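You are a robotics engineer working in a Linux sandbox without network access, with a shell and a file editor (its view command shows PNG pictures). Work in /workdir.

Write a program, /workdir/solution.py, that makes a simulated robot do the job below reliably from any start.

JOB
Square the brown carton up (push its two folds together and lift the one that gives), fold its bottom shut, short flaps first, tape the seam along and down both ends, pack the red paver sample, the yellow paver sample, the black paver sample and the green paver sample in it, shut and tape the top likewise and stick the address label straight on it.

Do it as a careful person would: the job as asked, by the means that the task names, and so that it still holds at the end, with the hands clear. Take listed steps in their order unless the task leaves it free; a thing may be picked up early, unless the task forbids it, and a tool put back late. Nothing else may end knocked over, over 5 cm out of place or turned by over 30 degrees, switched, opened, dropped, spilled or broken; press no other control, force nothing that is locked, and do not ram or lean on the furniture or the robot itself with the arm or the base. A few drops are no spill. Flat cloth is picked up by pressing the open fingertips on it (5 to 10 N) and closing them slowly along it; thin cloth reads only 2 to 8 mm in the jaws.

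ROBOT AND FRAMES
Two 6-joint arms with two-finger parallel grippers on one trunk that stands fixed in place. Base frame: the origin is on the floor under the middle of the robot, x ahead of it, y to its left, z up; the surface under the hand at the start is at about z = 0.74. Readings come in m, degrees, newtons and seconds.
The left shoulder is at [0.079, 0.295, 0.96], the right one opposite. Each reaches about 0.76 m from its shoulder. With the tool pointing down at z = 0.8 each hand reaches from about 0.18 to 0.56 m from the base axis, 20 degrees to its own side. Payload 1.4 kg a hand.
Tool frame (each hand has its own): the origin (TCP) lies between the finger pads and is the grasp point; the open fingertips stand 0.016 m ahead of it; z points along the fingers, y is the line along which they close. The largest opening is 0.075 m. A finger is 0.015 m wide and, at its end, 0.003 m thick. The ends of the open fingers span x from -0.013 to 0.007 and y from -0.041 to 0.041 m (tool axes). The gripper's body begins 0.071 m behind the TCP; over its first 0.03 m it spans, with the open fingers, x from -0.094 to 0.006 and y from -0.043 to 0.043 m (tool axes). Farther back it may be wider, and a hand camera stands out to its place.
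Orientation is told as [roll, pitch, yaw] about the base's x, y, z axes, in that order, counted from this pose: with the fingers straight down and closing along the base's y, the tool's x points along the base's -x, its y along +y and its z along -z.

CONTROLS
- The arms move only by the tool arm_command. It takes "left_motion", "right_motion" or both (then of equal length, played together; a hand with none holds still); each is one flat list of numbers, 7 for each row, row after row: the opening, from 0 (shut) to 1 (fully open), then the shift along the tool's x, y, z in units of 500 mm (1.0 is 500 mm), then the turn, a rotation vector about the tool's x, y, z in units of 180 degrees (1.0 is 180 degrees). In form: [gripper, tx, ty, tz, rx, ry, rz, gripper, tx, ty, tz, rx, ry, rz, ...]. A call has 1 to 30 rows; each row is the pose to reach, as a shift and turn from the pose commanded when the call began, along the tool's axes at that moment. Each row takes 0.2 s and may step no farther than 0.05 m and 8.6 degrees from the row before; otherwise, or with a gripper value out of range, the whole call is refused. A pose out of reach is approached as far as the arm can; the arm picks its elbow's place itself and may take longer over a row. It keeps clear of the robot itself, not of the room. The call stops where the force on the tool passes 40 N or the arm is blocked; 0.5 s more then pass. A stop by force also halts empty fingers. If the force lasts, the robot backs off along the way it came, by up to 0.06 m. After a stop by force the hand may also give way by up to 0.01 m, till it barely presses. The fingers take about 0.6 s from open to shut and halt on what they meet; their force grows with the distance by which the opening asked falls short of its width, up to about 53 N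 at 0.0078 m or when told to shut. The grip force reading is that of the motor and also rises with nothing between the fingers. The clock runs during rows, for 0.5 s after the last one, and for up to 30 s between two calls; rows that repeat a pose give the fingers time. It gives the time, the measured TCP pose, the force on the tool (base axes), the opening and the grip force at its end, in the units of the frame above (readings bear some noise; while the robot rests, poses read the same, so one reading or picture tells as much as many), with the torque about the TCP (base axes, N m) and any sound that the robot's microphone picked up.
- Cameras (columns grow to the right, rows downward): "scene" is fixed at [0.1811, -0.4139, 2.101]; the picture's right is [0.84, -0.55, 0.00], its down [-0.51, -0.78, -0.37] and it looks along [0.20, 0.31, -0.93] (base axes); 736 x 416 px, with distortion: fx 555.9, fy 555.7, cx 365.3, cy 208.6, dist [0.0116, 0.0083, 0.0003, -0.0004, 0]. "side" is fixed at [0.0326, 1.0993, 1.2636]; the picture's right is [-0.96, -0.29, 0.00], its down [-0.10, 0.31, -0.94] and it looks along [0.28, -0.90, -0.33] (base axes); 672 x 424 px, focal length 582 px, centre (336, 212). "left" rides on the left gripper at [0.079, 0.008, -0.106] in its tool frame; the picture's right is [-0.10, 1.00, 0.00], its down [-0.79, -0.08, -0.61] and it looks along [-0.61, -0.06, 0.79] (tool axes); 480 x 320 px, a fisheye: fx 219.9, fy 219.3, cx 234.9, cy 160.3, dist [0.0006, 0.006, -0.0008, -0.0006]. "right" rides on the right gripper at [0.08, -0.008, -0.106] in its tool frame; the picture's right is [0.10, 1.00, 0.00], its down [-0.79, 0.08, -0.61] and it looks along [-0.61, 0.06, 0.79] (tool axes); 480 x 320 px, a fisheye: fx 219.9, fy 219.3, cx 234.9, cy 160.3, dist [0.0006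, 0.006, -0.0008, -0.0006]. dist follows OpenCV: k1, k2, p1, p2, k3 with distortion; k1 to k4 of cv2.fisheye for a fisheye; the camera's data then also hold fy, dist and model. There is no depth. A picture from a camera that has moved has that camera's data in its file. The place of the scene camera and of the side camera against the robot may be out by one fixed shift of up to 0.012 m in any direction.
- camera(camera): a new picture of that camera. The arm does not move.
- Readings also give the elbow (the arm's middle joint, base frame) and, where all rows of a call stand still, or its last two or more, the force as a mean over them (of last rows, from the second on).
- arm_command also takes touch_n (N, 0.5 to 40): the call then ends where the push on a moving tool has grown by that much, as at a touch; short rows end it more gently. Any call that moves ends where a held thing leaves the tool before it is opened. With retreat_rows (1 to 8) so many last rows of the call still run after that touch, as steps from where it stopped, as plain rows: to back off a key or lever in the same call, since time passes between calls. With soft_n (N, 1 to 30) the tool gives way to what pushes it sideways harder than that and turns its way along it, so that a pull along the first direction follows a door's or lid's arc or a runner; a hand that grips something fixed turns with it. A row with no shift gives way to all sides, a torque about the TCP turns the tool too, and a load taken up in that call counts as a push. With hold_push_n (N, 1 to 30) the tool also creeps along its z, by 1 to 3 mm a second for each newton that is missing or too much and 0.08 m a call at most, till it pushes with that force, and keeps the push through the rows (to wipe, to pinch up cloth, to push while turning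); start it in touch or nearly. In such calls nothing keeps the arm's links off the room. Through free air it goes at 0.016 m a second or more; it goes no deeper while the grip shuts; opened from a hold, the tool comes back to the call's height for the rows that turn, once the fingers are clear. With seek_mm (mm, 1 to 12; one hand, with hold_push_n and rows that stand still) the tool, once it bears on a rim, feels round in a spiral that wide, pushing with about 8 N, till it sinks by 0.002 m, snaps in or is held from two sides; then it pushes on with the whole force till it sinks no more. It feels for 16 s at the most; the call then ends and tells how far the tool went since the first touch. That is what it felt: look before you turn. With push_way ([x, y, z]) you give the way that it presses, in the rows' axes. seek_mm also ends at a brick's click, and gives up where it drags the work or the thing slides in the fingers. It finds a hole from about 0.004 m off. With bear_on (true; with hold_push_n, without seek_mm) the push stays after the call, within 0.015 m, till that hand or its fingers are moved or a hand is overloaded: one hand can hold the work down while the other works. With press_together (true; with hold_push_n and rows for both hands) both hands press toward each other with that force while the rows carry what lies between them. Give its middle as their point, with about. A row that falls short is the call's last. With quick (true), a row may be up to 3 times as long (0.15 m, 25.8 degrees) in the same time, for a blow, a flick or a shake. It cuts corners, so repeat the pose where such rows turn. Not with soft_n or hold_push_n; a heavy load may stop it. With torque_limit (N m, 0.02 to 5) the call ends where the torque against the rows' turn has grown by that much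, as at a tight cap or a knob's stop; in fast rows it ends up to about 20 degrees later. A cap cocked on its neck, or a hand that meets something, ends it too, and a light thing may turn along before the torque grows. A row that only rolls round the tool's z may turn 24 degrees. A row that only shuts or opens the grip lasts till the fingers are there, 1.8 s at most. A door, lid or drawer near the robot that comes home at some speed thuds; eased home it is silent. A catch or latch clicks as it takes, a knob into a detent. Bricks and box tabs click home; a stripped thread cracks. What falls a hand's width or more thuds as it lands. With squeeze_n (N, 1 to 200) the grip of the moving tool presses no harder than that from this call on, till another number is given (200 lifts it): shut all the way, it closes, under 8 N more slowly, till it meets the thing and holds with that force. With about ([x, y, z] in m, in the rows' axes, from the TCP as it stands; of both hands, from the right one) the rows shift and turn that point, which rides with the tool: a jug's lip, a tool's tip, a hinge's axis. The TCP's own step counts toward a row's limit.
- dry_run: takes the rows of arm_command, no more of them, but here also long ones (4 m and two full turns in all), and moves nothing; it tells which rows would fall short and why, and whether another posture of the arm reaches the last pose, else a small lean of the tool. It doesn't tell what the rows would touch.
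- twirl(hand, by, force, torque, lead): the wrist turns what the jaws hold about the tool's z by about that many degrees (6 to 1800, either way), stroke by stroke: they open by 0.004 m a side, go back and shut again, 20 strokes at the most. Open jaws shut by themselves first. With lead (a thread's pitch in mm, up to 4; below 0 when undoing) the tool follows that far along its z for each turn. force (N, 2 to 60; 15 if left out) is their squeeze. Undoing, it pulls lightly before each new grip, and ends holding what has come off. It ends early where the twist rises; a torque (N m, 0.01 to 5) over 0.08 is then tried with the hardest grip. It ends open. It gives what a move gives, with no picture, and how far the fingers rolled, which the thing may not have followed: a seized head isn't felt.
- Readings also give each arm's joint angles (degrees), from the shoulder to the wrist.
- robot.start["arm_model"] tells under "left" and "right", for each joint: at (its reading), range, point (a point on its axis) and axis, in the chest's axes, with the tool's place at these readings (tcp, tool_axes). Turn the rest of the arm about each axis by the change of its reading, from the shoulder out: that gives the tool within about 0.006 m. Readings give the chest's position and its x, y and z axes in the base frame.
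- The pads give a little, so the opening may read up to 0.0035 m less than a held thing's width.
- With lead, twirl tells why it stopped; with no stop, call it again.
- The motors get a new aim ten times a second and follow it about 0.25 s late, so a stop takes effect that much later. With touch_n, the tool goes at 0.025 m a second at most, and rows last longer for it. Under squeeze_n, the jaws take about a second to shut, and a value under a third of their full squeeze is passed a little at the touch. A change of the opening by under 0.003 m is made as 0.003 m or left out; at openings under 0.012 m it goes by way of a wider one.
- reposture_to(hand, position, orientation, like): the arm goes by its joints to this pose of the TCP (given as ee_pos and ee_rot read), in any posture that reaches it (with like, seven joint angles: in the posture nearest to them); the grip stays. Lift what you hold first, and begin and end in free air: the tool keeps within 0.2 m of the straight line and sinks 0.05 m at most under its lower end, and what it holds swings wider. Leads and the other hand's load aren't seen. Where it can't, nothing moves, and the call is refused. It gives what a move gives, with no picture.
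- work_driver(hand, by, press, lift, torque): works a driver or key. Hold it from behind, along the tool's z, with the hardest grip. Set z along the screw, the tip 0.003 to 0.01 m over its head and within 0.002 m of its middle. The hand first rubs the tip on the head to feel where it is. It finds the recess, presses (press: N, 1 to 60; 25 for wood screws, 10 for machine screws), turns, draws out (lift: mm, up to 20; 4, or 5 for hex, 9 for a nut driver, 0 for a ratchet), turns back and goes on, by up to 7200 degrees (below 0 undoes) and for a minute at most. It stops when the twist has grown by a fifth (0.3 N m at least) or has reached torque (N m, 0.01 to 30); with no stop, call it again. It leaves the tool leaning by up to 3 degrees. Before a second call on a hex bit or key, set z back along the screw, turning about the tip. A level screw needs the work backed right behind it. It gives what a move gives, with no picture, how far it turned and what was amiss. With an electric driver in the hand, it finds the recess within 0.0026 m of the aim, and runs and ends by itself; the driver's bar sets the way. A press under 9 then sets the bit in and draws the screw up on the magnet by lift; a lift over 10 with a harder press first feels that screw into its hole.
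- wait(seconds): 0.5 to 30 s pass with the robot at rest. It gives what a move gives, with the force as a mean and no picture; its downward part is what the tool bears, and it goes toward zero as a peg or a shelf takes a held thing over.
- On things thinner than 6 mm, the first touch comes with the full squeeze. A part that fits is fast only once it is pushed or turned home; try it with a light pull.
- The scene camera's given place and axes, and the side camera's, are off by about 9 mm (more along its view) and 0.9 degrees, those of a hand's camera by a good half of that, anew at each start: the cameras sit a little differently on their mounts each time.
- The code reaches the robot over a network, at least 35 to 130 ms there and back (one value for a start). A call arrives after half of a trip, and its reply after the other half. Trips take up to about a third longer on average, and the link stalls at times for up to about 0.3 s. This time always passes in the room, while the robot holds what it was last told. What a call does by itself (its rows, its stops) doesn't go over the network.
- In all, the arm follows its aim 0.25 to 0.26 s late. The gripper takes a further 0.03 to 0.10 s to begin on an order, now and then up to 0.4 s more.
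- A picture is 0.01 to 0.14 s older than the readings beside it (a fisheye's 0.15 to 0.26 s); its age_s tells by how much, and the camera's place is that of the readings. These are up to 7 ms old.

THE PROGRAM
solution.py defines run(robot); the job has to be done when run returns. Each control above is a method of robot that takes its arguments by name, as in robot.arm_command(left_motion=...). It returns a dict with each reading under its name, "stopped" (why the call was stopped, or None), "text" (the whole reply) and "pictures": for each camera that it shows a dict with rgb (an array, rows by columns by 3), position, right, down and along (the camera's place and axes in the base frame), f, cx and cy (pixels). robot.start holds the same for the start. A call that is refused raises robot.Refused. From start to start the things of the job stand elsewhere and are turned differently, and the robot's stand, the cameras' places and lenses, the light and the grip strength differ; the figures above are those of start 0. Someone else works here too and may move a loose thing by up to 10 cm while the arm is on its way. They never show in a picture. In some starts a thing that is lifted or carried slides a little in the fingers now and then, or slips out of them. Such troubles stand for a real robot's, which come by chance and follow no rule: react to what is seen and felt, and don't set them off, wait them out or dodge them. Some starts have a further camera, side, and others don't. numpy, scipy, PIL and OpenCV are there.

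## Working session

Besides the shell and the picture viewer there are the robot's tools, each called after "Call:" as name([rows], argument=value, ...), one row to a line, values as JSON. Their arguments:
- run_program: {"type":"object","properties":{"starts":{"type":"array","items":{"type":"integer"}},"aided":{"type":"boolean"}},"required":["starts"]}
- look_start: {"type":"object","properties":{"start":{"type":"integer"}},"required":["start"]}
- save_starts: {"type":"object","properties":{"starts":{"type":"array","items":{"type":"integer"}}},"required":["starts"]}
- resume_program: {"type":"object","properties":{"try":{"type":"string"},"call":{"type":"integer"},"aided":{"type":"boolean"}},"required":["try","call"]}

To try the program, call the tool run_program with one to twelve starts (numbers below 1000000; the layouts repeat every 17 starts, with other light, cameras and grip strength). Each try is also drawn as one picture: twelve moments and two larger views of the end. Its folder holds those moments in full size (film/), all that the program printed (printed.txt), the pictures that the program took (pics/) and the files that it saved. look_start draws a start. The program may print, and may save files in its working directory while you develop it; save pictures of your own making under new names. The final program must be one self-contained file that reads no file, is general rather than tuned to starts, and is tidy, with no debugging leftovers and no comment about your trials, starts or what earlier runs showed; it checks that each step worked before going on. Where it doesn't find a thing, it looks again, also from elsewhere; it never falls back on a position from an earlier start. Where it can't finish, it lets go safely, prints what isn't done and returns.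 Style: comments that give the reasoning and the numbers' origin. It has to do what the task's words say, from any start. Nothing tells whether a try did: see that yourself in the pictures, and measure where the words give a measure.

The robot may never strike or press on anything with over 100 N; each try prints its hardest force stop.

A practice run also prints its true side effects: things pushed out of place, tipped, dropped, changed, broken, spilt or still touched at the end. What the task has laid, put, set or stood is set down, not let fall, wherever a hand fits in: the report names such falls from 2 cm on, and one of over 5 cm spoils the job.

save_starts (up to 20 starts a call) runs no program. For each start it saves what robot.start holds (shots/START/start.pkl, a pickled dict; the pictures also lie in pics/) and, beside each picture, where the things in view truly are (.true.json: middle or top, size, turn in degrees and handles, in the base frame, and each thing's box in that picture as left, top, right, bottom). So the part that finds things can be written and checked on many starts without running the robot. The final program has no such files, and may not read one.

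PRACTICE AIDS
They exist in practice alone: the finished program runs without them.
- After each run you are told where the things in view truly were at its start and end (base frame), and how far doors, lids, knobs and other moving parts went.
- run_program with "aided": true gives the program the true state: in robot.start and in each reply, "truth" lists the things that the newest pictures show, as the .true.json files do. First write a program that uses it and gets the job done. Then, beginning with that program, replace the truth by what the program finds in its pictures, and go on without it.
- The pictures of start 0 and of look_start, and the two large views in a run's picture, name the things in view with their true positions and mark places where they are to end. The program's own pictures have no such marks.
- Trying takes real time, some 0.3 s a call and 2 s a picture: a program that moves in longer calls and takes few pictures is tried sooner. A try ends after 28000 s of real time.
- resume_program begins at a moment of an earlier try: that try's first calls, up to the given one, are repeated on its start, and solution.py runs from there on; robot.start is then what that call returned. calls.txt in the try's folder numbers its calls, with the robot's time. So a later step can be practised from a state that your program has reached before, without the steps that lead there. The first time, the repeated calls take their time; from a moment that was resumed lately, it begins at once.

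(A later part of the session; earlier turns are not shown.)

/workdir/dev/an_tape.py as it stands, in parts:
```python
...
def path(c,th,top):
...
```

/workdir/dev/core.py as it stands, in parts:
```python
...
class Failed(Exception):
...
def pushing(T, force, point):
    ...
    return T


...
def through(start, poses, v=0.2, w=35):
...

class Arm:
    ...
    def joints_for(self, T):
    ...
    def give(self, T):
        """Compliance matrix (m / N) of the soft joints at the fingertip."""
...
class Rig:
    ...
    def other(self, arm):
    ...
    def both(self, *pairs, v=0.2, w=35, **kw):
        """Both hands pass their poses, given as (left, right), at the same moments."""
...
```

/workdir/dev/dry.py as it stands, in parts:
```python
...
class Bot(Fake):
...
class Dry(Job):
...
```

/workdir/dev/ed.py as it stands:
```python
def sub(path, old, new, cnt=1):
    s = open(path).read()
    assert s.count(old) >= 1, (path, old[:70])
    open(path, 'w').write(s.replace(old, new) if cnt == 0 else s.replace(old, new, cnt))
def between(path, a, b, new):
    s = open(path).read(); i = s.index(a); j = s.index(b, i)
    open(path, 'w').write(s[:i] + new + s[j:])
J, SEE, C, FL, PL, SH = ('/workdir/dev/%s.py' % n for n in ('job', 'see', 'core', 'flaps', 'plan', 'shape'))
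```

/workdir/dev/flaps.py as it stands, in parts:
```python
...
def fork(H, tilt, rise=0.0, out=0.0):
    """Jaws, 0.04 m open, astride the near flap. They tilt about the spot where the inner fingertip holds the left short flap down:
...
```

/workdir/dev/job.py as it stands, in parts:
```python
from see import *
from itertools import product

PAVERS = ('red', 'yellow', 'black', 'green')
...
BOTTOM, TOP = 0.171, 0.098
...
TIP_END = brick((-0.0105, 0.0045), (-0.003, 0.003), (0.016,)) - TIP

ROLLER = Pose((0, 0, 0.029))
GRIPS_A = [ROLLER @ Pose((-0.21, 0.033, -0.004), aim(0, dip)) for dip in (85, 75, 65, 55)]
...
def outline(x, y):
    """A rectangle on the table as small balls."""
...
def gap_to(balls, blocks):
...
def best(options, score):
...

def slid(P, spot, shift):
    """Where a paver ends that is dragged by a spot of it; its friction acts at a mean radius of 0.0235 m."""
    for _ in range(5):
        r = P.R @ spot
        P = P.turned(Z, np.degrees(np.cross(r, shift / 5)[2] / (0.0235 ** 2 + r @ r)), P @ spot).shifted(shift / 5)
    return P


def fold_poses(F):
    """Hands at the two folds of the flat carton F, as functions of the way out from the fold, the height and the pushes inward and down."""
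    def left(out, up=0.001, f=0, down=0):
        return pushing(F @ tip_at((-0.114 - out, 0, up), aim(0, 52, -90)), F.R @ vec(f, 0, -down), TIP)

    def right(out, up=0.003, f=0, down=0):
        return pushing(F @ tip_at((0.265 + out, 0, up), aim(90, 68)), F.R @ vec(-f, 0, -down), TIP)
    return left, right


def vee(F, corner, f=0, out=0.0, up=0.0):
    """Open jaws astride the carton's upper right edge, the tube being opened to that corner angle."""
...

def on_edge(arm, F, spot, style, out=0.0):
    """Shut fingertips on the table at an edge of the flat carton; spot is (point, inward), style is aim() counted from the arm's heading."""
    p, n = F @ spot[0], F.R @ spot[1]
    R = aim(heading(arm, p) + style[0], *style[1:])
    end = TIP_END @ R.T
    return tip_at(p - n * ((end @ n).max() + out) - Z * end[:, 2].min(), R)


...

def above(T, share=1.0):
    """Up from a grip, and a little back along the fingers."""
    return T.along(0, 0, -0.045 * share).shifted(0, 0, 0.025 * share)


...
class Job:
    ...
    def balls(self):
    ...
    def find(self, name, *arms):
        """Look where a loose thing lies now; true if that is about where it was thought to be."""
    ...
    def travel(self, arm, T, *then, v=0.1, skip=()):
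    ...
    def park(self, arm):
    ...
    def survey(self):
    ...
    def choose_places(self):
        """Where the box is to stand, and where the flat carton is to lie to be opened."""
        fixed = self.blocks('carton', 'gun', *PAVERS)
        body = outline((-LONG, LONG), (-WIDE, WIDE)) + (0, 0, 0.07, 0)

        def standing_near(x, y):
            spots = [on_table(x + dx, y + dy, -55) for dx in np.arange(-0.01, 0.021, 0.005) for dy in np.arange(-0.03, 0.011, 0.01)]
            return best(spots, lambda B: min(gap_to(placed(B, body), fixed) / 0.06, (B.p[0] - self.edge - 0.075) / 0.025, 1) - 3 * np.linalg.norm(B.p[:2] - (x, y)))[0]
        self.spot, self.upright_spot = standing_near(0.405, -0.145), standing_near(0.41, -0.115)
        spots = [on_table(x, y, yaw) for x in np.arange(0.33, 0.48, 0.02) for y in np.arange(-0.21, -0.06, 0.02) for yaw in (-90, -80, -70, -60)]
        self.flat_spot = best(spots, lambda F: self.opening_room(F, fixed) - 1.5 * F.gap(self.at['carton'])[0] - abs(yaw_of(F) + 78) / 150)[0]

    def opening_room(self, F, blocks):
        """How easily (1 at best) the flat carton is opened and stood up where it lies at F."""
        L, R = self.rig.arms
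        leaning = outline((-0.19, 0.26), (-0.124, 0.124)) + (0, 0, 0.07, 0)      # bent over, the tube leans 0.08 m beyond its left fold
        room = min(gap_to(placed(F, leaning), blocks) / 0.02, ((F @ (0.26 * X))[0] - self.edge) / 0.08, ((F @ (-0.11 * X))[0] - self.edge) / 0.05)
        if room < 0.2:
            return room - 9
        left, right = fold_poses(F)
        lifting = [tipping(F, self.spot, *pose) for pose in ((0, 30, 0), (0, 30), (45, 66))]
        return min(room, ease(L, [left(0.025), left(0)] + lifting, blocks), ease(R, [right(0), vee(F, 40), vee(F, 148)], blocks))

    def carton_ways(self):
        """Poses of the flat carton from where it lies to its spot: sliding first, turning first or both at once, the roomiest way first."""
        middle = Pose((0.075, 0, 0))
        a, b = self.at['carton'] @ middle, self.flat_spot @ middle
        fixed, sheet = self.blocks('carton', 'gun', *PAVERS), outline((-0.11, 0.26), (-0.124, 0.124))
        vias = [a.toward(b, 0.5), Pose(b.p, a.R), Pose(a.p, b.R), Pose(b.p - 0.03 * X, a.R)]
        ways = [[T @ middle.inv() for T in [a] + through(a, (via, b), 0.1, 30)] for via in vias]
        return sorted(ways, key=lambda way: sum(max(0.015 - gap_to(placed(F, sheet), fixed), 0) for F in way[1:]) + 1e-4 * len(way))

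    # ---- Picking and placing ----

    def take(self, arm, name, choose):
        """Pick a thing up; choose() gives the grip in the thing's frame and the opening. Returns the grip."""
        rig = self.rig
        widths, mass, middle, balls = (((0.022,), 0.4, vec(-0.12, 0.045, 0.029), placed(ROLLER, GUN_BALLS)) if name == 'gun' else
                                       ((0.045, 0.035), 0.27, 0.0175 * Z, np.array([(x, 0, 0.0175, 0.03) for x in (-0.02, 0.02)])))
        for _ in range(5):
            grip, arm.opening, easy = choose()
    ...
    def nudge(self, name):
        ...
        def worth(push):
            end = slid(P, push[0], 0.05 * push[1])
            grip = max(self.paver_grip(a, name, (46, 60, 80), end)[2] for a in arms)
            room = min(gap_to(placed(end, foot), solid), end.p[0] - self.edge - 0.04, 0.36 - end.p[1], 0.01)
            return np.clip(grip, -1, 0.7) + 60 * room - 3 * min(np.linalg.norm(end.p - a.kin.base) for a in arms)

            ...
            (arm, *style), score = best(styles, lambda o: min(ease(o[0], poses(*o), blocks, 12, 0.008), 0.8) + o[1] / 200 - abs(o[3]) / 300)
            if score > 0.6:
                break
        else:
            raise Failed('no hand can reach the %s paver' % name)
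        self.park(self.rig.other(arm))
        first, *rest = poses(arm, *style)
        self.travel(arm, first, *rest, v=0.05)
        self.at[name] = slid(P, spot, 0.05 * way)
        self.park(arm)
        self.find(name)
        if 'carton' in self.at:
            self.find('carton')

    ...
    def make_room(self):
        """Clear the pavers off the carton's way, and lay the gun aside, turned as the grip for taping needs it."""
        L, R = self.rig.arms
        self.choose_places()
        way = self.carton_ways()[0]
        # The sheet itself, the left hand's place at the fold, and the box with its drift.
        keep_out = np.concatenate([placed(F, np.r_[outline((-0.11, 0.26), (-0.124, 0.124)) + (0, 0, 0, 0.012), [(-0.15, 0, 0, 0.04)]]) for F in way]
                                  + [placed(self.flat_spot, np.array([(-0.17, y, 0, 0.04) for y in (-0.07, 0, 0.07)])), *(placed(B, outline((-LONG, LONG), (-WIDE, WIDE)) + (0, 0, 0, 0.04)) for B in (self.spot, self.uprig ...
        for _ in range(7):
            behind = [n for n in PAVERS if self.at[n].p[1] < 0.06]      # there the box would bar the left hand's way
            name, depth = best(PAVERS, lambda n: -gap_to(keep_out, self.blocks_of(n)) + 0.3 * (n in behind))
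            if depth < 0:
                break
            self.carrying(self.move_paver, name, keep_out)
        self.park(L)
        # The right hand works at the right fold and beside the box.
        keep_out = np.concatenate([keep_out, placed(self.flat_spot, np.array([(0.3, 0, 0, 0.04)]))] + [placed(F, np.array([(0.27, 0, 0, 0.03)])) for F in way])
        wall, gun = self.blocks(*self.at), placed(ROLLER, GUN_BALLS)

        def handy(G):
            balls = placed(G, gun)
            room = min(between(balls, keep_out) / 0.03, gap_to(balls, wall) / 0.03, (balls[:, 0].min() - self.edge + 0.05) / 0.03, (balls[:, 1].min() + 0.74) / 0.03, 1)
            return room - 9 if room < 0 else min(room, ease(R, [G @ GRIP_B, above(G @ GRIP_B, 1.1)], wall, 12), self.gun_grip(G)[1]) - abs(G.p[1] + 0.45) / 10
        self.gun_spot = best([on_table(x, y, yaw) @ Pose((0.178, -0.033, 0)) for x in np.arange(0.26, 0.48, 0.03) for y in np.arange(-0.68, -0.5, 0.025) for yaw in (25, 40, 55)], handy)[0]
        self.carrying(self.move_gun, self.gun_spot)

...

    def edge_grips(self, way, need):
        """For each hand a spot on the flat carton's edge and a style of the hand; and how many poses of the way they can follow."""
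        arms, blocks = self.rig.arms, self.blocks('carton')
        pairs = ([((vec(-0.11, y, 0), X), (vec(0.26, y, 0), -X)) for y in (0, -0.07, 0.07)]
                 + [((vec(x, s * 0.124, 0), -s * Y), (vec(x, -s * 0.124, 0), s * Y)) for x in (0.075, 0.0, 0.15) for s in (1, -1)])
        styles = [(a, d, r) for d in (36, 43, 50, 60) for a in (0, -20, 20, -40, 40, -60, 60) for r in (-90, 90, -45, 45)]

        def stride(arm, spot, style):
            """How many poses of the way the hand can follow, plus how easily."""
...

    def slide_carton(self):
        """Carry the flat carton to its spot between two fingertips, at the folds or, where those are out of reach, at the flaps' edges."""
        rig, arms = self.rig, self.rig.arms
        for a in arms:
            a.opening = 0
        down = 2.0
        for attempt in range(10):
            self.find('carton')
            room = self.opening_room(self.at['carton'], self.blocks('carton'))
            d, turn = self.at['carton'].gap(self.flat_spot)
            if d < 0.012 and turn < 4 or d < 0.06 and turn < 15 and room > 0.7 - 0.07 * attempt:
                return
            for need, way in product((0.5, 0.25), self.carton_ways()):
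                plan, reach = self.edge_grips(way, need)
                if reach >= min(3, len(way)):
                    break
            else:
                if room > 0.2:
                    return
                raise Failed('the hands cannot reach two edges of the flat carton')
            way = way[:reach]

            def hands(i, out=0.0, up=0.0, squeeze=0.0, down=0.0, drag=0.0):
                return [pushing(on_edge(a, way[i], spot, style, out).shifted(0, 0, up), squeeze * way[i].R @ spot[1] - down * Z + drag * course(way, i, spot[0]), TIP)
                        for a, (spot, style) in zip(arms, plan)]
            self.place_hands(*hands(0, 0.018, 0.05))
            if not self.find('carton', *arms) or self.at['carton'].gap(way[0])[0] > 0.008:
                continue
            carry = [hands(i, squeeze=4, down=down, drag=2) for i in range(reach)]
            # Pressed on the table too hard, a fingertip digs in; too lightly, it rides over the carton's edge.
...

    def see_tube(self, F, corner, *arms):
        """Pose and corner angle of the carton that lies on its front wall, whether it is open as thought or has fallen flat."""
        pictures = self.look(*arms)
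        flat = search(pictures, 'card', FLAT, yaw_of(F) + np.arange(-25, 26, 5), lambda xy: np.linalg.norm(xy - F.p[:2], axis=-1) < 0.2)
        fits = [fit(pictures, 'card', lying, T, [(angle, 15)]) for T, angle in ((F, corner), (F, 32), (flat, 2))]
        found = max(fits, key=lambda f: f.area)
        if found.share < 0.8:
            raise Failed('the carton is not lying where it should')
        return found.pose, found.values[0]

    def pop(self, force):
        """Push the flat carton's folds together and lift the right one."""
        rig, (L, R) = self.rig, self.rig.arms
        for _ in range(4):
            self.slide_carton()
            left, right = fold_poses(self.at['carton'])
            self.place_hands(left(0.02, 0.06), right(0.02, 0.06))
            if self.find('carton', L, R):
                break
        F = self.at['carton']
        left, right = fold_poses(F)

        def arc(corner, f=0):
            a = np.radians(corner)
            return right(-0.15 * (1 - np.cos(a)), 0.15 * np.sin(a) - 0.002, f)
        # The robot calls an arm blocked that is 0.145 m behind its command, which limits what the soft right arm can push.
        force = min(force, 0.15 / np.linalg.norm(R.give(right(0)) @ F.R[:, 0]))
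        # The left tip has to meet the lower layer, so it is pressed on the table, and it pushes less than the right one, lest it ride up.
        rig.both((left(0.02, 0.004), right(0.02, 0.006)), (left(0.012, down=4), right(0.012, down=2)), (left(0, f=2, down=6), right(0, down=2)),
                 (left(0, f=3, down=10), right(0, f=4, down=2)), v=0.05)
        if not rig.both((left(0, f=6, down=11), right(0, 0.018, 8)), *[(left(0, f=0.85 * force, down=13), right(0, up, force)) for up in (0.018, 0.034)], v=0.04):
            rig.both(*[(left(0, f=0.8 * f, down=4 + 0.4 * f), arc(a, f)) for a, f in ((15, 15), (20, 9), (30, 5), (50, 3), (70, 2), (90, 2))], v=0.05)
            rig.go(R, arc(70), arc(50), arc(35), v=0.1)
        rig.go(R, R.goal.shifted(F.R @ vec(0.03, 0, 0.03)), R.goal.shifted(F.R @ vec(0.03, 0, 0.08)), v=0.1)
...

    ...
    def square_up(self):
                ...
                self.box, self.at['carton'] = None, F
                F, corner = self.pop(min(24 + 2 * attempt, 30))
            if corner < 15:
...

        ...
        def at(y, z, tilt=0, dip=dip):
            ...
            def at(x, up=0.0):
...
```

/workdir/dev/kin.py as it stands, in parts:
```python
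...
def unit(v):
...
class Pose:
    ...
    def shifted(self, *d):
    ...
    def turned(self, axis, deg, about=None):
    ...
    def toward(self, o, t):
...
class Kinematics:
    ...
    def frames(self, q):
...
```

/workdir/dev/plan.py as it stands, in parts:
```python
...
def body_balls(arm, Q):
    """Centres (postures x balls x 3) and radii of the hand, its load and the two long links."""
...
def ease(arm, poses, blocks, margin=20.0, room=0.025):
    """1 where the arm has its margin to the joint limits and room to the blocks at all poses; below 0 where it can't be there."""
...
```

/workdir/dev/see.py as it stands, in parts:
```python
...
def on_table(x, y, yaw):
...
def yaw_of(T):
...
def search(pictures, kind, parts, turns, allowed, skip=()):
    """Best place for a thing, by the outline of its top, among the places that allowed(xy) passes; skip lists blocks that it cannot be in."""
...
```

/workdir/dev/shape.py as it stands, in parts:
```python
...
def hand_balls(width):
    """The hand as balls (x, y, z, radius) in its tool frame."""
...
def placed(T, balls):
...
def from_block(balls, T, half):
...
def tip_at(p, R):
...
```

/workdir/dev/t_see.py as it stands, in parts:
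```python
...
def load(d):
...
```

```bash
cd /workdir/dev; cp job.py job_v6.py; cat > e1.py <<'E'
from ed import *
between(J, "def slid(P, spot, shift):", "def fold_poses", '''def slid(P, spot, shift, radius):
    """Where a thing ends that is dragged by a spot of it, if its friction acts at that mean radius round its middle."""
    for _ in range(5):
        r = P.R @ spot
        P = P.turned(Z, np.degrees(np.cross(r, shift / 5)[2] / (radius ** 2 + r @ r)), P @ spot).shifted(shift / 5)
    return P


def sheet_pushes():
    """Straight pushes on the flat carton's edges, in its own frame: the spot, the way inward, the shift, and where the carton ends."""
    middle = Pose((0.075, 0, 0))
    spots = ([(vec(x, s * 0.124, 0), -s * Y) for s in (1, -1) for x in (-0.16, -0.09, 0, 0.09, 0.16)]
             + [(vec(s * 0.185, y, 0), -s * X) for s in (1, -1) for y in (-0.1, -0.05, 0, 0.05, 0.1)])
    for (spot, inward), slant, length in product(spots, (-40, -20, 0, 20, 40), (0.02, 0.04, 0.06, 0.08, 0.11)):
        shift = length * rot(Z, slant) @ inward
        end = slid(Pose(), spot, shift, 0.125)
        if unit(end.p) @ (inward + end.R @ inward) > 1.83:      # the middle goes the way of the force, which friction keeps within 22 degrees of square
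            yield middle @ spot, inward, shift, middle @ end @ middle.inv()


''')
between(J, "def on_edge(", "def above(", '''def at_edge(point, inward, R):
    """Shut fingertips, with the axes R, on the table and in touch with an edge."""
    end = TIP_END @ R.T
    return tip_at(point - inward * (end @ inward).max() - Z * end[:, 2].min(), R)


''')
sub(J, "slid(P, push[0], 0.05 * push[1])", "slid(P, push[0], 0.05 * push[1], 0.0235)")
sub(J, "slid(P, spot, 0.05 * way)", "slid(P, spot, 0.05 * way, 0.0235)")
sub(J, "ROLLER = Pose(", "SHEET = None\nLAG = 0.138     # the robot calls an arm blocked that is 0.145 m behind its command, which limits what a soft arm can push\n\nROLLER = Pose(")
sub(J, "SHEET = None\n", "")
between(J, "        spots = [on_table(x, y, yaw) for x in np.arange(0.33", "    def opening_room", '''        spots = [on_table(x, y, yaw) for x in np.arange(0.33, 0.5, 0.02) for y in np.arange(-0.23, -0.06, 0.02) for yaw in (-100, -92, -84, -76, -68)]
        self.flat_spot = best([self.at['carton']] + spots, lambda F: self.opening_room(F, fixed) - 1.5 * sliding(F, self.at['carton']) - abs(yaw_of(F) + 85) / 200)[0]

''')
sub(J, "def fold_poses(F):", '''def sliding(F, G):
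    """How far the flat carton has to be pushed to get from F to G."""
    return np.hypot(np.linalg.norm(F @ (0.075 * X) - G @ (0.075 * X)), 0.0035 * (yaw_of(F) - yaw_of(G)))


def fold_poses(F):''')
sub(J, "aim(90, 68)), F.R @ vec(-f, 0, -down), TIP)", "aim(90, 72)), F.R @ vec(-f, 0, -down), TIP)")
between(J, "        return min(room, ease(L, [left(0.025)", "    # ---- Picking", '''        room = min(room, ease(L, [left(0.025), left(0)] + lifting, blocks), ease(R, [right(0), vee(F, 40), vee(F, 148)], blocks))
        return room if room < 0 else min(room, (self.thrust(F) - 14) / 8)       # it takes 16 to 18 N to open

    def thrust(self, F):
        """The hardest that the right hand can push on its fold."""
        return LAG / np.linalg.norm(self.rig.right.give(fold_poses(F)[1](0)) @ F.R[:, 0])

    def edge_style(self, point, inward, shift, blocks):
        """The arm and the hand's pose for a push with the fingertips on the table, and how easy it is."""
        way = unit(shift)

        def start(azimuth, dip, roll):
            return at_edge(point, inward, aim(np.degrees(np.arctan2(way[1], way[0])) + azimuth, dip, roll))

        def easy(option):
            arm, T = option
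            if T.R[:, 2] @ unit(point - arm.kin.base) < 0.2 or T.R[:, 2] @ inward < 0.6 * T.R[2, 2]:     # a finger that leans far over the edge rides up on it
                return -9
            body = placed(T, hand_balls(0))
            score = min(((body[:, 2] - body[:, 3])[body[:, 3] >= 0.01].min() - TABLE - 0.008) / 0.012, (T.p[0] - 0.025 * way[0] - self.edge) / 0.02)
            poses = [T.shifted(-0.025 * way), T.shifted(shift)]
            if score > 0.3:
                score = min(score, ease(arm, poses + [E.shifted(0, 0, 0.04) for E in poses], blocks, 14, 0.012))
            for climb in (arm.give(E)[2] for E in poses if score > 0.3):
                # The arm is stiff along the fingers: where they lead, the table's friction digs them in, and where they stand steeply, they press at random.
                score = min(score, 1.1 - 2 * climb @ way / climb[2], climb[2] / 0.0035)
            return score - abs(T.R[:, 2] @ way) / 10
        poses = [start(s * azimuth, dip, roll) for s in (1, -1) for azimuth in (75, 90, 105, 120, 140) for dip in (34, 42, 50, 60) for roll in (-90, 90, -45, 45)]
        return best(list(product(self.rig.arms, poses)), easy)

    def next_push(self, F, blocks):
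        """Of the pushes that a hand can make, the one that takes the flat carton from F nearest to its spot: arm, pose, shift and end."""
        sheet, solid = outline((-0.11, 0.26), (-0.124, 0.124)), blocks + [PLATFORM]
        room = min(gap_to(placed(F, sheet), solid) - 0.002, 0.012)
        for arm in self.rig.arms:
            arm.opening = 0
        for spot, inward, shift, moved in sorted(sheet_pushes(), key=lambda push: sliding(F @ push[3], self.flat_spot)):
            end = F @ moved
            if sliding(end, self.flat_spot) > sliding(F, self.flat_spot) - 0.004:
                return None
            if (end @ (0.075 * X))[0] > self.edge + 0.07 and all(gap_to(placed(G, sheet), solid) > room for G in (F.toward(end, 0.5), end)):
                (arm, T), score = self.edge_style(F @ spot, F.R @ inward, F.R @ shift, blocks)
                if score > 0.45:
                    return arm, T, F.R @ shift, end

    def carton_way(self):
        """The poses through which the flat carton will go to its spot, and the hands that push it, as balls."""
        fixed, way, hands = self.blocks('carton', 'gun', *PAVERS), [self.at['carton']], []
        while len(way) < 16 and self.opening_room(way[-1], fixed) < 0.7:
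            push = self.next_push(way[-1], fixed)
            if not push:
                break
            _, T, shift, end = push
            way += [way[-1].toward(end, 0.5), end]
            hands += [placed(E, hand_balls(0) + (0, 0, 0, 0.012)) for E in (T.shifted(-0.025 * unit(shift)), T.shifted(shift))]
        return way + [self.flat_spot], hands

''')
sub(J, "way = self.carton_ways()[0]\n", "way, hands = self.carton_way()\n")
sub(J, "[(-0.15, 0, 0, 0.04)]]) for F in way]\n", "]) for F in way] + hands\n")
sub(J, "np.r_[outline((-0.11, 0.26), (-0.124, 0.124)) + (0, 0, 0, 0.012), ])", "outline((-0.11, 0.26), (-0.124, 0.124)) + (0, 0, 0, 0.015))")
sub(J, "placed(self.flat_spot, np.array([(0.3, 0, 0, 0.04)]))] + [placed(F, np.array([(0.27, 0, 0, 0.03)])) for F in way])", "placed(self.flat_spot, np.array([(0.3, 0, 0, 0.04)]))])")
between(J, "    def edge_grips(", "    def see_tube(", '''    def slide_carton(self):
        """Push the flat carton, with one fingertip at a time, to where it can be opened."""
        for attempt in range(14):
            self.find('carton')
            F, blocks = self.at['carton'], self.blocks('carton')
            room = self.opening_room(F, blocks)
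            if room > min(0.7, self.opening_room(self.flat_spot, blocks) - 0.1) - 0.03 * attempt:
                return
            push = self.next_push(F, blocks)
            if not push:
                break
            arm, T, shift, self.at['carton'] = push
            way = unit(shift)
            self.park(self.rig.other(arm))
            # The carton's edges are as little as 0.003 m high, so the fingertips stay pressed on the table, whose friction they have to overcome.
            self.travel(arm, T.shifted(0.04 * Z - 0.025 * way), T.shifted(0.006 * Z - 0.025 * way), pushing(T.shifted(-0.022 * way), -3 * Z, TIP),
                        *[pushing(E, 3 * way - 3 * Z, TIP) for E in (T.shifted(-0.005 * way), T.shifted(shift))],
                        T.shifted(shift + 0.003 * Z), T.shifted(shift + 0.04 * Z - 0.01 * way), v=0.06)
        if room < 0.2:
            raise Failed('cannot push the flat carton to where it can be opened')

''')
between(J, "        # The robot calls an arm blocked", "        # The left tip has to meet", "        force = self.thrust(F)\n")
between(J, "        if not rig.both((left(0, f=6, down=11)", "            rig.both(*[(left(0, f=0.8 * f", '''        stop = rig.both((left(0, f=6, down=11), right(0, 0.018, 8)), *[(left(0, f=0.85 * min(force, 22), down=13), right(0, up, min(force, 22))) for up in (0.018, 0.03)], v=0.04)
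        if not stop:
            # The carton has slid up to the left tip, and the right hand after it, so that there is force to make up.
            force = min(min(force, 22) + force * (lag - R.cmd.gap(R.motor)[0]) / LAG, 30 + 200 * (lag - LAG))
            stop = rig.both((left(0, f=0.75 * force, down=14), right(0, 0.034, force)), v=0.04)
        if not stop:
''')
sub(J, "    def pop(self, force):", "    def pop(self, lag):")
sub(J, "self.pop(min(24 + 2 * attempt, 30))", "self.pop(LAG + 0.004 * attempt)")
E
python e1.py; cat > d_push.py <<'E'
import sys; sys.path.insert(0,'/workdir/dev')
from dry import *
f = lambda T: '(%.2f %.2f %.0f)' % (*T.p[:2], yaw_of(T))
for lay in map(int, sys.argv[1:]):
    bot = Bot(pickle.load(open('/workdir/shots/9/start.pkl', 'rb'))); j = Dry(bot); j.lay = lay; bot.job, bot.rig = j, j.rig
    t0 = time.time(); j.survey(); j.choose_places(); t1 = time.time()
    fixed = j.blocks('carton', 'gun', *PAVERS); F = j.at['carton']; s = ''
    for k in range(10):
        if j.opening_room(F, fixed) > min(0.7, j.opening_room(j.flat_spot, fixed) - 0.1): break
        p = j.next_push(F, fixed)
        if not p: s += ' STUCK'; break
        F = p[3]; s += ' %s%d%s' % (p[0].side[0], np.linalg.norm(p[2]) * 1000, f(F))
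    print(lay, f(j.at['carton']), '->', f(j.flat_spot), 'room %.2f thrust %.0f' % (j.opening_room(j.flat_spot, fixed), j.thrust(j.flat_spot)), s, 'end room %.2f' % j.opening_room(F, fixed), 'cpu %.0f %.0f' % (t1 - t0, time.time() - t1), flush=True)
E
export OMP_NUM_THREADS=1 OPENBLAS_NUM_THREADS=1; seq 0 16 | xargs -P2 -n1 python d_push.py 2>&1 | sort -n
```

```text
0 (0.52 -0.10 -109) -> (0.43 -0.19 -92) room 0.99 thrust 22  l110(0.46 -0.16 -92) r40(0.44 -0.20 -91) end room 0.90 cpu 1 0
1 (0.46 -0.17 -90) -> (0.43 -0.23 -92) room 0.79 thrust 20  r60(0.44 -0.23 -89) end room 0.69 cpu 1 0
2 (0.40 -0.16 -66) -> (0.43 -0.13 -84) room 0.97 thrust 22  r80(0.40 -0.14 -81) STUCK end room 0.37 cpu 1 1
3 (0.38 -0.11 -6) -> (0.43 -0.19 -92) room 0.99 thrust 22  r110(0.34 -0.17 -23) r110(0.35 -0.18 -45) r109(0.35 -0.19 -67) r109(0.41 -0.16 -89) r39(0.42 -0.19 -95) end room 1.00 cpu 1 1
4 (0.41 -0.07 -67) -> (0.43 -0.13 -84) room 0.97 thrust 22  r110(0.45 -0.13 -85) end room 0.99 cpu 1 0
5 (0.49 -0.10 -78) -> (0.45 -0.11 -84) room 1.00 thrust 22  l40(0.46 -0.12 -72) r59(0.46 -0.10 -84) r20(0.45 -0.10 -86) end room 0.88 cpu 1 2
6 (0.50 -0.16 -110) -> (0.47 -0.15 -92) room 1.00 thrust 23  r80(0.46 -0.15 -94) end room 1.00 cpu 1 0
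7 (0.34 -0.11 -78) -> (0.43 -0.13 -84) room 0.97 thrust 22  l60(0.37 -0.16 -79) r60(0.43 -0.14 -84) end room 0.97 cpu 1 1
8 (0.51 -0.07 -90) -> (0.47 -0.09 -84) room 1.00 thrust 22  r40(0.47 -0.09 -84) end room 0.85 cpu 1 0
9 (0.41 -0.03 -90) -> (0.43 -0.11 -92) room 1.00 thrust 26  r80(0.43 -0.10 -92) end room 0.80 cpu 1 0
10 (0.34 -0.13 -76) -> (0.41 -0.23 -100) room 0.87 thrust 22  r109(0.40 -0.20 -93) r40(0.40 -0.23 -98) end room 0.79 cpu 1 0
11 (0.49 -0.10 -66) -> (0.45 -0.13 -84) room 0.96 thrust 22  r110(0.46 -0.12 -88) l19(0.46 -0.13 -85) end room 0.98 cpu 1 1
12 (0.51 -0.07 -90) -> (0.47 -0.09 -84) room 1.00 thrust 22  r40(0.47 -0.09 -84) end room 0.85 cpu 1 0
13 (0.40 -0.08 -106) -> (0.43 -0.13 -84) room 0.97 thrust 22  r110(0.37 -0.15 -88) r20(0.38 -0.13 -86) r20(0.38 -0.15 -84) r39(0.40 -0.13 -79) l19(0.42 -0.13 -82) end room 0.85 cpu 1 2
14 (0.51 -0.17 -90) -> (0.43 -0.13 -84) room 0.97 thrust 22  r80(0.43 -0.16 -83) end room 0.82 cpu 1 0
15 (0.39 -0.22 -10) -> (0.41 -0.17 -68) room 0.47 thrust 18  r110(0.34 -0.19 -30) l79(0.38 -0.18 -46) r79(0.42 -0.15 -62) end room 0.41 cpu 0 1
16 (0.49 -0.19 -121) -> (0.43 -0.23 -76) room 0.45 thrust 18  l110(0.43 -0.22 -101) r79(0.42 -0.20 -85) r59(0.42 -0.24 -76) end room 0.43 cpu 1 1
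```

```bash
cd /workdir/dev; cat > e1.py <<'E'
from ed import *
between(J, "    def next_push(", "    # ---- Picking", '''    def plan_pushes(self, blocks, slack=0.0):
        """Best-first search for pushes that take the flat carton to where it can be opened: (arm, pose, shift, the carton's end) for each."""
        sheet, solid, F = outline((-0.11, 0.26), (-0.124, 0.124)), blocks + [PLATFORM], self.at['carton']
        gap = min(gap_to(placed(F, sheet), solid) - 0.002, 0.012)
        want, room = np.clip(self.opening_room(self.flat_spot, blocks) - 0.1, 0.4, 0.7) - slack, self.opening_room(F, blocks)
        choices, order, waiting, seen, plan = list(sheet_pushes()), count(), [], set(), []
        for arm in self.rig.arms:
            arm.opening = 0

        def branch(F, pushes):
            for push in choices:
                heappush(waiting, (sliding(F @ push[3], self.flat_spot) + 0.012 * len(pushes), next(order), F, pushes, push))
        branch(F, [])
        for _ in range(1500):
            if room > want or not waiting:
                break
            *_, F, pushes, (spot, inward, shift, moved) = heappop(waiting)
            end = F @ moved
            cell = tuple(np.round(vec(*end.p[:2] / 0.015, yaw_of(end) / 4)))
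            if cell in seen or (end @ (0.075 * X))[0] < self.edge + 0.07 or any(gap_to(placed(G, sheet), solid) < gap for G in (F.toward(end, 0.5), end)):
                continue
            (arm, T), score = self.edge_style(F @ spot, F.R @ inward, F.R @ shift, blocks)
            if score > 0.45:
                seen.add(cell)
                pushes, there = pushes + [(arm, T, F.R @ shift, end)], self.opening_room(end, blocks)
                if there > room + 0.03:
                    plan, room = pushes, there
                branch(end, pushes)
        return plan

''')
sub(J, "from itertools import product", "from heapq import heappop, heappush\nfrom itertools import count, product")
sub(J, "way, hands = self.carton_way()\n", '''pushes = self.plan_pushes(self.blocks('carton', 'gun', *PAVERS))
        way = through(self.at['carton'], [push[3] for push in pushes] + [self.flat_spot])
        hands = [placed(T.shifted(shift * t), hand_balls(0) + (0, 0, 0, 0.012)) for _, T, shift, _ in pushes for t in (-0.025 / np.linalg.norm(shift), 1)]
''')
between(J, "            F, blocks = self.at['carton'], self.blocks('carton')\n            room = self.op", "            way = unit(shift)\n            self.park", '''            pushes = self.plan_pushes(self.blocks('carton'), 0.025 * attempt)
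            if not pushes:
                break
            arm, T, shift, self.at['carton'] = pushes[0]
''')
sub(J, "        if room < 0.2:\n            raise Failed('cannot push", "        if self.opening_room(self.at['carton'], self.blocks('carton')) < 0.1:\n            raise Failed('cannot push")
sub(J, "for y in np.arange(-0.23, -0.06, 0.02) for yaw in (-100, -92, -84, -76, -68)]", "for y in np.arange(-0.31, -0.06, 0.02) for yaw in range(-108, -60, 8)]")
E
python e1.py; cat > d_push.py <<'E'
import sys; sys.path.insert(0,'/workdir/dev')
from dry import *
f = lambda T: '(%.2f %.2f %.0f)' % (*T.p[:2], yaw_of(T))
for lay in map(int, sys.argv[1:]):
    bot = Bot(pickle.load(open('/workdir/shots/9/start.pkl', 'rb'))); j = Dry(bot); j.lay = lay; bot.job, bot.rig = j, j.rig
    t0 = time.time(); j.survey(); j.choose_places(); t1 = time.time()
    fixed = j.blocks('carton', 'gun', *PAVERS); F = j.at['carton']; s = ''
    for p in j.plan_pushes(fixed):
        F = p[3]; s += ' %s%d%s' % (p[0].side[0], np.linalg.norm(p[2]) * 1000, f(F))
    print(lay, f(j.at['carton']), '->', f(j.flat_spot), 'room %.2f thrust %.0f' % (j.opening_room(j.flat_spot, fixed), j.thrust(j.flat_spot)), s, 'end room %.2f' % j.opening_room(F, fixed), 'cpu %.0f %.0f' % (t1 - t0, time.time() - t1), flush=True)
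E
export OMP_NUM_THREADS=1 OPENBLAS_NUM_THREADS=1; seq 0 16 | xargs -P2 -n1 python d_push.py 2>&1 | sort -n
```

```text
0 (0.52 -0.10 -109) -> (0.43 -0.19 -92) room 0.99 thrust 22  l110(0.46 -0.16 -92) r40(0.44 -0.20 -91) end room 0.90 cpu 1 0
1 (0.46 -0.17 -90) -> (0.43 -0.23 -92) room 0.79 thrust 20  r60(0.44 -0.23 -89) end room 0.69 cpu 1 0
2 (0.40 -0.16 -66) -> (0.43 -0.13 -84) room 0.97 thrust 22  r80(0.40 -0.11 -79) r40(0.42 -0.14 -85) end room 0.89 cpu 2 1
3 (0.38 -0.11 -6) -> (0.43 -0.19 -92) room 0.99 thrust 22  r110(0.34 -0.17 -23) r110(0.33 -0.20 -45) l109(0.40 -0.22 -65) r109(0.46 -0.19 -87) end room 0.80 cpu 1 1
4 (0.41 -0.07 -67) -> (0.43 -0.13 -84) room 0.97 thrust 22  r110(0.45 -0.13 -85) end room 0.99 cpu 2 0
5 (0.49 -0.10 -78) -> (0.45 -0.11 -84) room 1.00 thrust 22  l40(0.46 -0.12 -72) r59(0.46 -0.10 -84) r20(0.45 -0.10 -86) end room 0.88 cpu 2 2
6 (0.50 -0.16 -110) -> (0.47 -0.15 -92) room 1.00 thrust 23  r80(0.46 -0.15 -94) end room 1.00 cpu 1 0
7 (0.34 -0.11 -78) -> (0.43 -0.13 -84) room 0.97 thrust 22  l60(0.37 -0.16 -79) r60(0.43 -0.14 -84) end room 0.97 cpu 2 1
8 (0.51 -0.07 -90) -> (0.47 -0.09 -84) room 1.00 thrust 22  r40(0.47 -0.09 -84) end room 0.85 cpu 1 0
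9 (0.41 -0.03 -90) -> (0.43 -0.11 -92) room 1.00 thrust 26  r80(0.43 -0.10 -92) end room 0.80 cpu 2 0
10 (0.34 -0.13 -76) -> (0.41 -0.23 -100) room 0.87 thrust 22  r109(0.40 -0.20 -93) r40(0.40 -0.23 -98) end room 0.79 cpu 1 0
11 (0.49 -0.10 -66) -> (0.45 -0.13 -84) room 0.96 thrust 22  r110(0.46 -0.12 -88) l19(0.46 -0.13 -85) end room 0.98 cpu 2 0
12 (0.51 -0.07 -90) -> (0.47 -0.09 -84) room 1.00 thrust 22  r40(0.47 -0.09 -84) end room 0.85 cpu 1 0
13 (0.40 -0.08 -106) -> (0.43 -0.13 -84) room 0.97 thrust 22  r110(0.37 -0.15 -88) r40(0.37 -0.12 -82) r39(0.39 -0.15 -83) l39(0.43 -0.14 -86) end room 1.00 cpu 2 2
14 (0.51 -0.17 -90) -> (0.43 -0.13 -84) room 0.97 thrust 22  r80(0.43 -0.16 -83) end room 0.82 cpu 1 0
15 (0.39 -0.22 -10) -> (0.43 -0.25 -84) room 0.53 thrust 18  r110(0.35 -0.27 -27) r110(0.36 -0.28 -49) r109(0.43 -0.23 -71) r59(0.42 -0.23 -83) r19(0.43 -0.25 -83) end room 0.51 cpu 1 1
16 (0.49 -0.19 -121) -> (0.43 -0.27 -92) room 0.63 thrust 19  l110(0.45 -0.24 -103) l59(0.42 -0.26 -91) end room 0.63 cpu 1 0
```

```bash
cd /workdir; python dev/show.py 082_start87 "STEP 13" 12; grep -h -o -E "(left|right) hand out of reach.{0,200}" runs/082_start87/trace.txt | head -3; cat > dev/d_fork2.py <<'E'
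import sys, pickle; sys.path.insert(0, '/workdir/dev')
from job import *
j = pickle.load(open('/workdir/runs/082_start87/ck_13.pkl', 'rb'))[1]
L, R = j.rig.arms; print(j.edge)
for b in ((0.407,-0.128,-49),(0.41,-0.115,-55),(0.41,-0.115,-52),(0.42,-0.115,-57),(0.405,-0.145,-55)):
  B = on_table(*b)
  for H in (TOP, BOTTOM):
    s=''
    for tilt in (0, 25, 55, 66):
        T = B @ fork(H, tilt); q = L.joints_for(T); P = L.kin.frames(q)[1]
        C, r = body_balls(L, q)
        s += ' | %d j4%s j5%s plat %.0f' % (tilt, np.round(P[3], 2), np.round(P[4], 2), 1000*from_block(np.c_[C[0], r], *PLATFORM).min()) if tilt in (0, 66) else ''
    print(b, H, s)
E
python dev/d_fork2.py; for s in 86 87 88 89 90 92 98 99; do grep -A30 "STEP 7" runs/082_start$s/log.txt | grep "FIT" | sed -n 2p | cut -c1-130; done
```

```text
/workdir/runs/082_start87
[438|826] === STEP 13 fold the top shut long
[439|830] bend_near_flap:726 l e[3 0 -2] F[2 0 -1] w59.5 r e[-4 -6 -2] F[0 1 6] w46.5
[441|830] FIT see_box:169 guess (.408 -.130 -48) got (.402 -.126 -48) [-2. 9.] share .99 true None ([.46, -.079, .79], -48.0, 90)
[442|833] bend_near_flap:728 l e[-1 0 -1] F[-1 0 -1] w59.5 r e[-4 -6 -2] F[-1 1 5] w46.5
[443|835] ODD arm_command ["left hand out of reach, approached as far as the arm can: row 6 (row 6: the arm would meet the robot's body; short by 0.015 m and 2.0 degrees)"]
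[443|835] bend_near_flap:730 l e[0 0 0] F[-2 1 7] w40.5 r e[-4 -6 -3] F[-1 1 6] w46.5 STOP left hand out of reach, approached as far as the arm can: row 6 (row 6: the arm would meet
[444|836] ODD arm_command ["left hand out of reach, approached as far as the arm can: row 4 (row 4: the arm would meet the robot's body; short by 0.006 m and 1.0 degrees)"]
[444|836] bend_near_flap:731 l e[0 0 0] F[2 -3 4] w40.5 r e[-4 -6 -3] F[0 1 5] w46.5 STOP left hand out of reach, approached as far as the arm can: row 4 (row 4: the arm would meet
[445|836] FIT see_box:169 guess (.402 -.126 -48) got (.405 -.128 -49) [-. 9.] share .99 true (.405 -.133 -48) ([.46, -.079, .79], -48.0, 9
[446|838] ODD arm_command ["left hand out of reach, approached as far as the arm can: row 3 (row 3: the arm would meet the robot's body; short by 0.016 m and 4.0 degrees)"]
[446|838] bend_near_flap:736 l e[0 0 0] F[1 -2 7] w40.5 r e[-4 -6 -3] F[-2 0 5] w46.5 STOP left hand out of reach, approached as far as the arm can: row 3 (row 3: the arm would meet
[447|840] bend_near_flap:726 l e[2 -1 -2] F[3 0 0] w59.5 r e[-4 -6 -3] F[-1 0 5] w46.5
left hand out of reach, approached as far as the arm can: row 6 (row 6: the arm would meet the robot's body; short by 0.015 m and 2.0 degrees); right_ee_pos: [0.4844, -0.1928, 0.8419]; right_ee_rot: [20.0, -32.2, 40.5]; ri
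left hand out of reach, approached as far as the arm can: row 4 (row 4: the arm would meet the robot's body; short by 0.006 m and 1.0 degrees); right_ee_pos: [0.4844, -0.1928, 0.8419]; right_ee_rot: [20.0, -32.2, 40.5]; ri
left hand out of reach, approached as far as the arm can: row 3 (row 3: the arm would meet the robot's body; short by 0.016 m and 4.0 degrees); right_ee_pos: [0.4844, -0.1928, 0.8419]; right_ee_rot: [20.0, -32.2, 40.5]; ri
0.27200000000000013
(0.407, -0.128, -49) 0.098  | 0 j4[0.19 0.02 1.03] j5[ 0.21 -0.03  0.98] plat 14 | 66 j4[0.27 0.11 0.94] j5[0.33 0.07 0.92] plat 35
(0.407, -0.128, -49) 0.171  | 0 j4[0.19 0.02 1.1 ] j5[ 0.22 -0.03  1.06] plat 20 | 66 j4[0.27 0.11 1.01] j5[0.33 0.07 0.99] plat 44
(0.41, -0.115, -55) 0.098  | 0 j4[0.2  0.05 1.03] j5[0.23 0.   0.98] plat 33 | 66 j4[0.3  0.13 0.94] j5[0.35 0.09 0.92] plat 46
(0.41, -0.115, -55) 0.171  | 0 j4[0.2  0.05 1.1 ] j5[0.23 0.   1.06] plat 37 | 66 j4[0.3  0.13 1.02] j5[0.35 0.09 0.99] plat 51
(0.41, -0.115, -52) 0.098  | 0 j4[0.2  0.04 1.03] j5[ 0.22 -0.01  0.98] plat 25 | 66 j4[0.29 0.13 0.94] j5[0.34 0.08 0.92] plat 46
(0.41, -0.115, -52) 0.171  | 0 j4[0.2  0.04 1.1 ] j5[ 0.22 -0.01  1.06] plat 29 | 66 j4[0.29 0.13 1.01] j5[0.34 0.08 0.99] plat 51
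(0.42, -0.115, -57) 0.098  | 0 j4[0.21 0.06 1.03] j5[0.25 0.01 0.98] plat 49 | 66 j4[0.31 0.13 0.95] j5[0.37 0.09 0.92] plat 46
(0.42, -0.115, -57) 0.171  | 0 j4[0.21 0.06 1.1 ] j5[0.25 0.01 1.06] plat 51 | 66 j4[0.31 0.13 1.02] j5[0.37 0.09 0.99] plat 51
(0.405, -0.145, -55) 0.098  | 0 j4[0.2  0.02 1.03] j5[ 0.23 -0.03  0.98] plat 28 | 66 j4[0.29 0.1  0.94] j5[0.35 0.06 0.92] plat 45
(0.405, -0.145, -55) 0.171  | 0 j4[0.2  0.02 1.1 ] j5[ 0.23 -0.03  1.06] plat 32 | 66 j4[0.29 0.1  1.01] j5[0.35 0.06 0.99] plat 50
[362|709]   FIT see_box:169 guess (0.410 -0.115 -55) got (0.400 -0.124 -54) [ 0. 90.] share 0.99 true None ([0.465, -0.081, 0.79],
[276|562]   FIT see_box:169 guess (0.410 -0.115 -55) got (0.411 -0.126 -49) [-0. 90.] share 0.98 true None ([0.466, -0.077, 0.79],
[295|601]   FIT see_box:169 guess (0.410 -0.115 -55) got (0.402 -0.124 -56) [ 2. 90.] share 0.97 true None ([0.464, -0.081, 0.79],
[239|492]   FIT see_box:169 guess (0.410 -0.115 -55) got (0.399 -0.121 -58) [ 2. 90.] share 0.98 true None ([0.462, -0.085, 0.79],
[256|518]   FIT see_box:169 guess (0.410 -0.115 -55) got (0.414 -0.120 -50) [-0. 90.] share 0.99 true None ([0.474, -0.064, 0.79],
[280|546]   FIT see_box:169 guess (0.410 -0.115 -55) got (0.400 -0.119 -55) [ 2. 90.] share 0.97 true None ([0.47, -0.072, 0.79], 
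[335|675]   FIT see_box:169 guess (0.420 -0.115 -55) got (0.407 -0.124 -57) [ 1. 90.] share 0.96 true None ([0.474, -0.078, 0.79],
```

```bash
cd /workdir; for f in runs/07[0-9]*/log.txt runs/082*/log.txt; do grep -H -A8 "EXC the" $f | grep -E "EXC|SEE" | head -4 | sed -E 's/runs\///; s/\/log.txt//; s/\(.err., array\(//' | cut -c1-150; done | head -50
```

```text
075_start56:[211|403] tape:775 EXC the left hand cannot reach (0.4739 0.0677 0.9510 | -67.9 -4.6 -20.8)
075_start58:[318|600] pack:829 EXC the left hand cannot reach (0.4685 -0.1855 0.9583 | 0.0 -44.0 -50.0)
075_start60:[249|512] pack:829 EXC the left hand cannot reach (0.4697 -0.1813 0.9550 | -0.0 -44.0 -45.7)
075_start62:[252|496] pack:829 EXC the left hand cannot reach (0.4745 -0.1933 0.9550 | 0.0 -44.0 -49.7)
075_start67:[65|115] take:275 EXC the left hand lost its load
075_start67-[69|124]   SEE red True (0.308 0.006 52) [-7,  0]), 0, 'tilt', 0) share 0.93
075_start67-[74|132]   SEE red True (0.307 0.005 51) [-8, -1]), -1, 'tilt', 0) share 0.91
078_start70:[253|437] tape:829 EXC the left hand cannot reach (0.4734 0.0309 0.9410 | -67.9 -4.6 -21.4)
082_start85:[66|129] put:310 EXC the right hand lost its load
082_start85-[70|136]   SEE gun False (0.542 -0.546 40) [-24,  49]), 12, 'tilt', 0) share 0.00
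082_start85-[73|140]   SEE gun True (0.559 -0.582 29) [-7, 12]), 1, 'tilt', 0) share 0.94
082_start85-[76|143]   SEE gun True (0.564 -0.585 29) [-2, 10]), 1, 'tilt', 0) share 0.97
082_start86:[66|123] put:310 EXC the right hand lost its load
082_start86-[70|130]   SEE gun True (0.549 -0.573 39) [-2, 33]), 14, 'tilt', 0) share 0.99
082_start86-[73|135]   SEE gun True (0.552 -0.603 26) [1, 4]), 1, 'tilt', 0) share 0.97
082_start86-[76|137]   SEE gun True (0.552 -0.602 26) [1, 4]), 1, 'tilt', 0) share 0.98
082_start90:[226|436] put:310 EXC the right hand lost its load
082_start90-[230|441]   SEE gun True (0.554 -0.473 103) None share 0.93
```

```bash
cd /workdir; python dev/show.py 082_start88 "STEP 10" 14; python dev/show.py 082_start90 "roll_left_half" 22
```

```text
/workdir/runs/082_start88
[366|706] === STEP 10 pack the black paver
[367|706] SEE black True (0.300 0.270 71) err[-1, -2]), 4, 'tilt', 0) share 0.78
[368|713] take:278 l e[-3 0 -2] F[1 0 -2] w67.7
[370|713] SEE black True (0.131 0.192 72) err[-170, -80]), 5, 'tilt', 0) share 1.00
[371|713] SEE black True (0.122 0.190 70) err[-179, -82]), 3, 'tilt', 0) share 1.00
[371|713] File "/workdir/dev/job.py", line 964, in pack |  lw87 lbf90 fbf90 Kbf90
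[375|713] end real 1440
/workdir/runs/082_start90
[216|400] roll_left_half:860 l e[-1 0 -6] F[-1 -1 18] r e[1 0 -2] F[1 0 2] w21.9
[217|406] ODD arm_command ['heard: rip, rip, rip, rip']
[217|406] roll_left_half:863 l e[-1 0 -7] F[0 -2 18] r e[2 0 -1] F[1 0 2] w21.9 rip, rip, rip, rip
[218|408] roll_left_half:864 l e[-1 1 -7] F[0 -1 18] r e[6 -2 -1] F[4 -3 -7] w21.9
[219|412] ODD arm_command ['heard: rip, rip']
[219|412] roll_left_half:865 l e[-1 1 -7] F[1 0 18] r e[2 -1 3] F[-4 -2 -4] w21.9 rip, rip
[220|414] roll_left_half:866 l e[-1 1 -7] F[1 -2 18] r e[1 -2 0] F[3 -2 -3] w21.9
[221|417] roll_left_half:868 l e[0 -1 -6] F[1 2 0]
[222|422] roll_left_half:869 l e[1 -2 0] F[-1 1 1]
[223|426] ODD arm_command ['heard: snap']
[223|426] roll_left_half:871 r e[-4 1 -7] F[-1 1 -5] w21.9 snap
[224|426] FIT see_box:169 guess (.398 -.140 -59) got (.399 -.139 -58) [-. 9.] share .99 true None ([.336, -.184, .864], -58.0, 90)
[226|436] put:310 EXC the right hand lost its load
[227|438] tape:897 r e[0 0 1] F[1 0 0] w64.2
[228|440] tape:897 r e[-4 1 -1] F[0 0 0] w64.2
[230|441] SEE gun True (0.554 -0.473 103) None share 0.93
[230|441] v): |  
[234|441] end real 1011
```

```bash
cd /workdir; for s in 85 86 90 98; do grep -h "left the tool" runs/082_start$s/trace.txt | python -c "
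import sys,re
for l in sys.stdin:
    g=lambda k: (re.search(k+r': (\[[^]]*\]|[-\d.]+)',l) or [0,'?'])[1]
    print('$s', g('time_s'), 'R',g('right_ee_pos'), g('right_grip_width'), 'L', g('left_ee_pos'), g('left_grip_width'), re.search(r'stopped in.{0,150}',l).group(0)[:130], (re.search(r'heard.{0,30}',l) or [''])[0])
"; done; cat runs/082_start90/printed.txt | tail -5 | cut -c1-300; ls runs/082_start90 | head -50
```

```text
85 129.4 R [0.3604, -0.6697, 0.857] 0.0 L [0.1382, 0.6004, 1.0164] 0.0638 stopped in row 7 (right hand): the held thing left the tool; the commanded pose is now the measured one 
86 123.3 R [0.3244, -0.6606, 0.8429] 0.0 L [0.1404, 0.6008, 1.018] 0.0638 stopped in row 6 (right hand): the held thing left the tool; the commanded pose is now the measured one 
86 1060.7 R [0.4355, -0.5921, 0.8839] 0.0 L [0.355, -0.0521, 0.859] 0.0496 stopped in row 8 (right hand): the held thing left the tool; the commanded pose is now the measured one 
90 436.1 R [0.4266, -0.5798, 0.9593] 0.0 L [0.1398, 0.5996, 1.0173] 0.0 stopped in row 9 (right hand): the held thing left the tool; the commanded pose is now the measured one 
98 325.9 R [0.4876, -0.2081, 0.8987] 0.0468 L [0.2966, -0.1037, 0.9701] 0.0597 stopped in row 7 (right hand): the held thing left the tool; the commanded pose is now the measured one 
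FAILED 6 tape the bottom ['tape:897', 'carrying:321', 'lay_strip:878', 'move_gun:441', 'take:278', 'travel:194'] Failed('the right hand cannot reach its place')
calls.txt
ck_01.key
ck_01.pkl
ck_02.key
ck_02.pkl
ck_03.key
ck_03.pkl
ck_04.key
ck_04.pkl
ck_05.key
ck_05.pkl
ck_06.key
ck_06.pkl
ck_crash.pkl
film
film.png
log.txt
p004__scene.pk
p004__scene.png
p006__left.pk
p006__left.png
p007__right.pk
p007__right.png
p009__left.pk
p009__left.png
p010__right.pk
p010__right.png
p012__left.pk
p012__left.png
p013__right.pk
p013__right.png
p015__left.pk
p015__left.png
p016__right.pk
p016__right.png
p018__left.pk
p018__left.png
p019__right.pk
p019__right.png
p021__left.pk
p021__left.png
p022__right.pk
p022__right.png
p024__left.pk
p024__left.png
p025__right.pk
p025__right.png
p027__left.pk
p027__left.png
p028__right.pk
```

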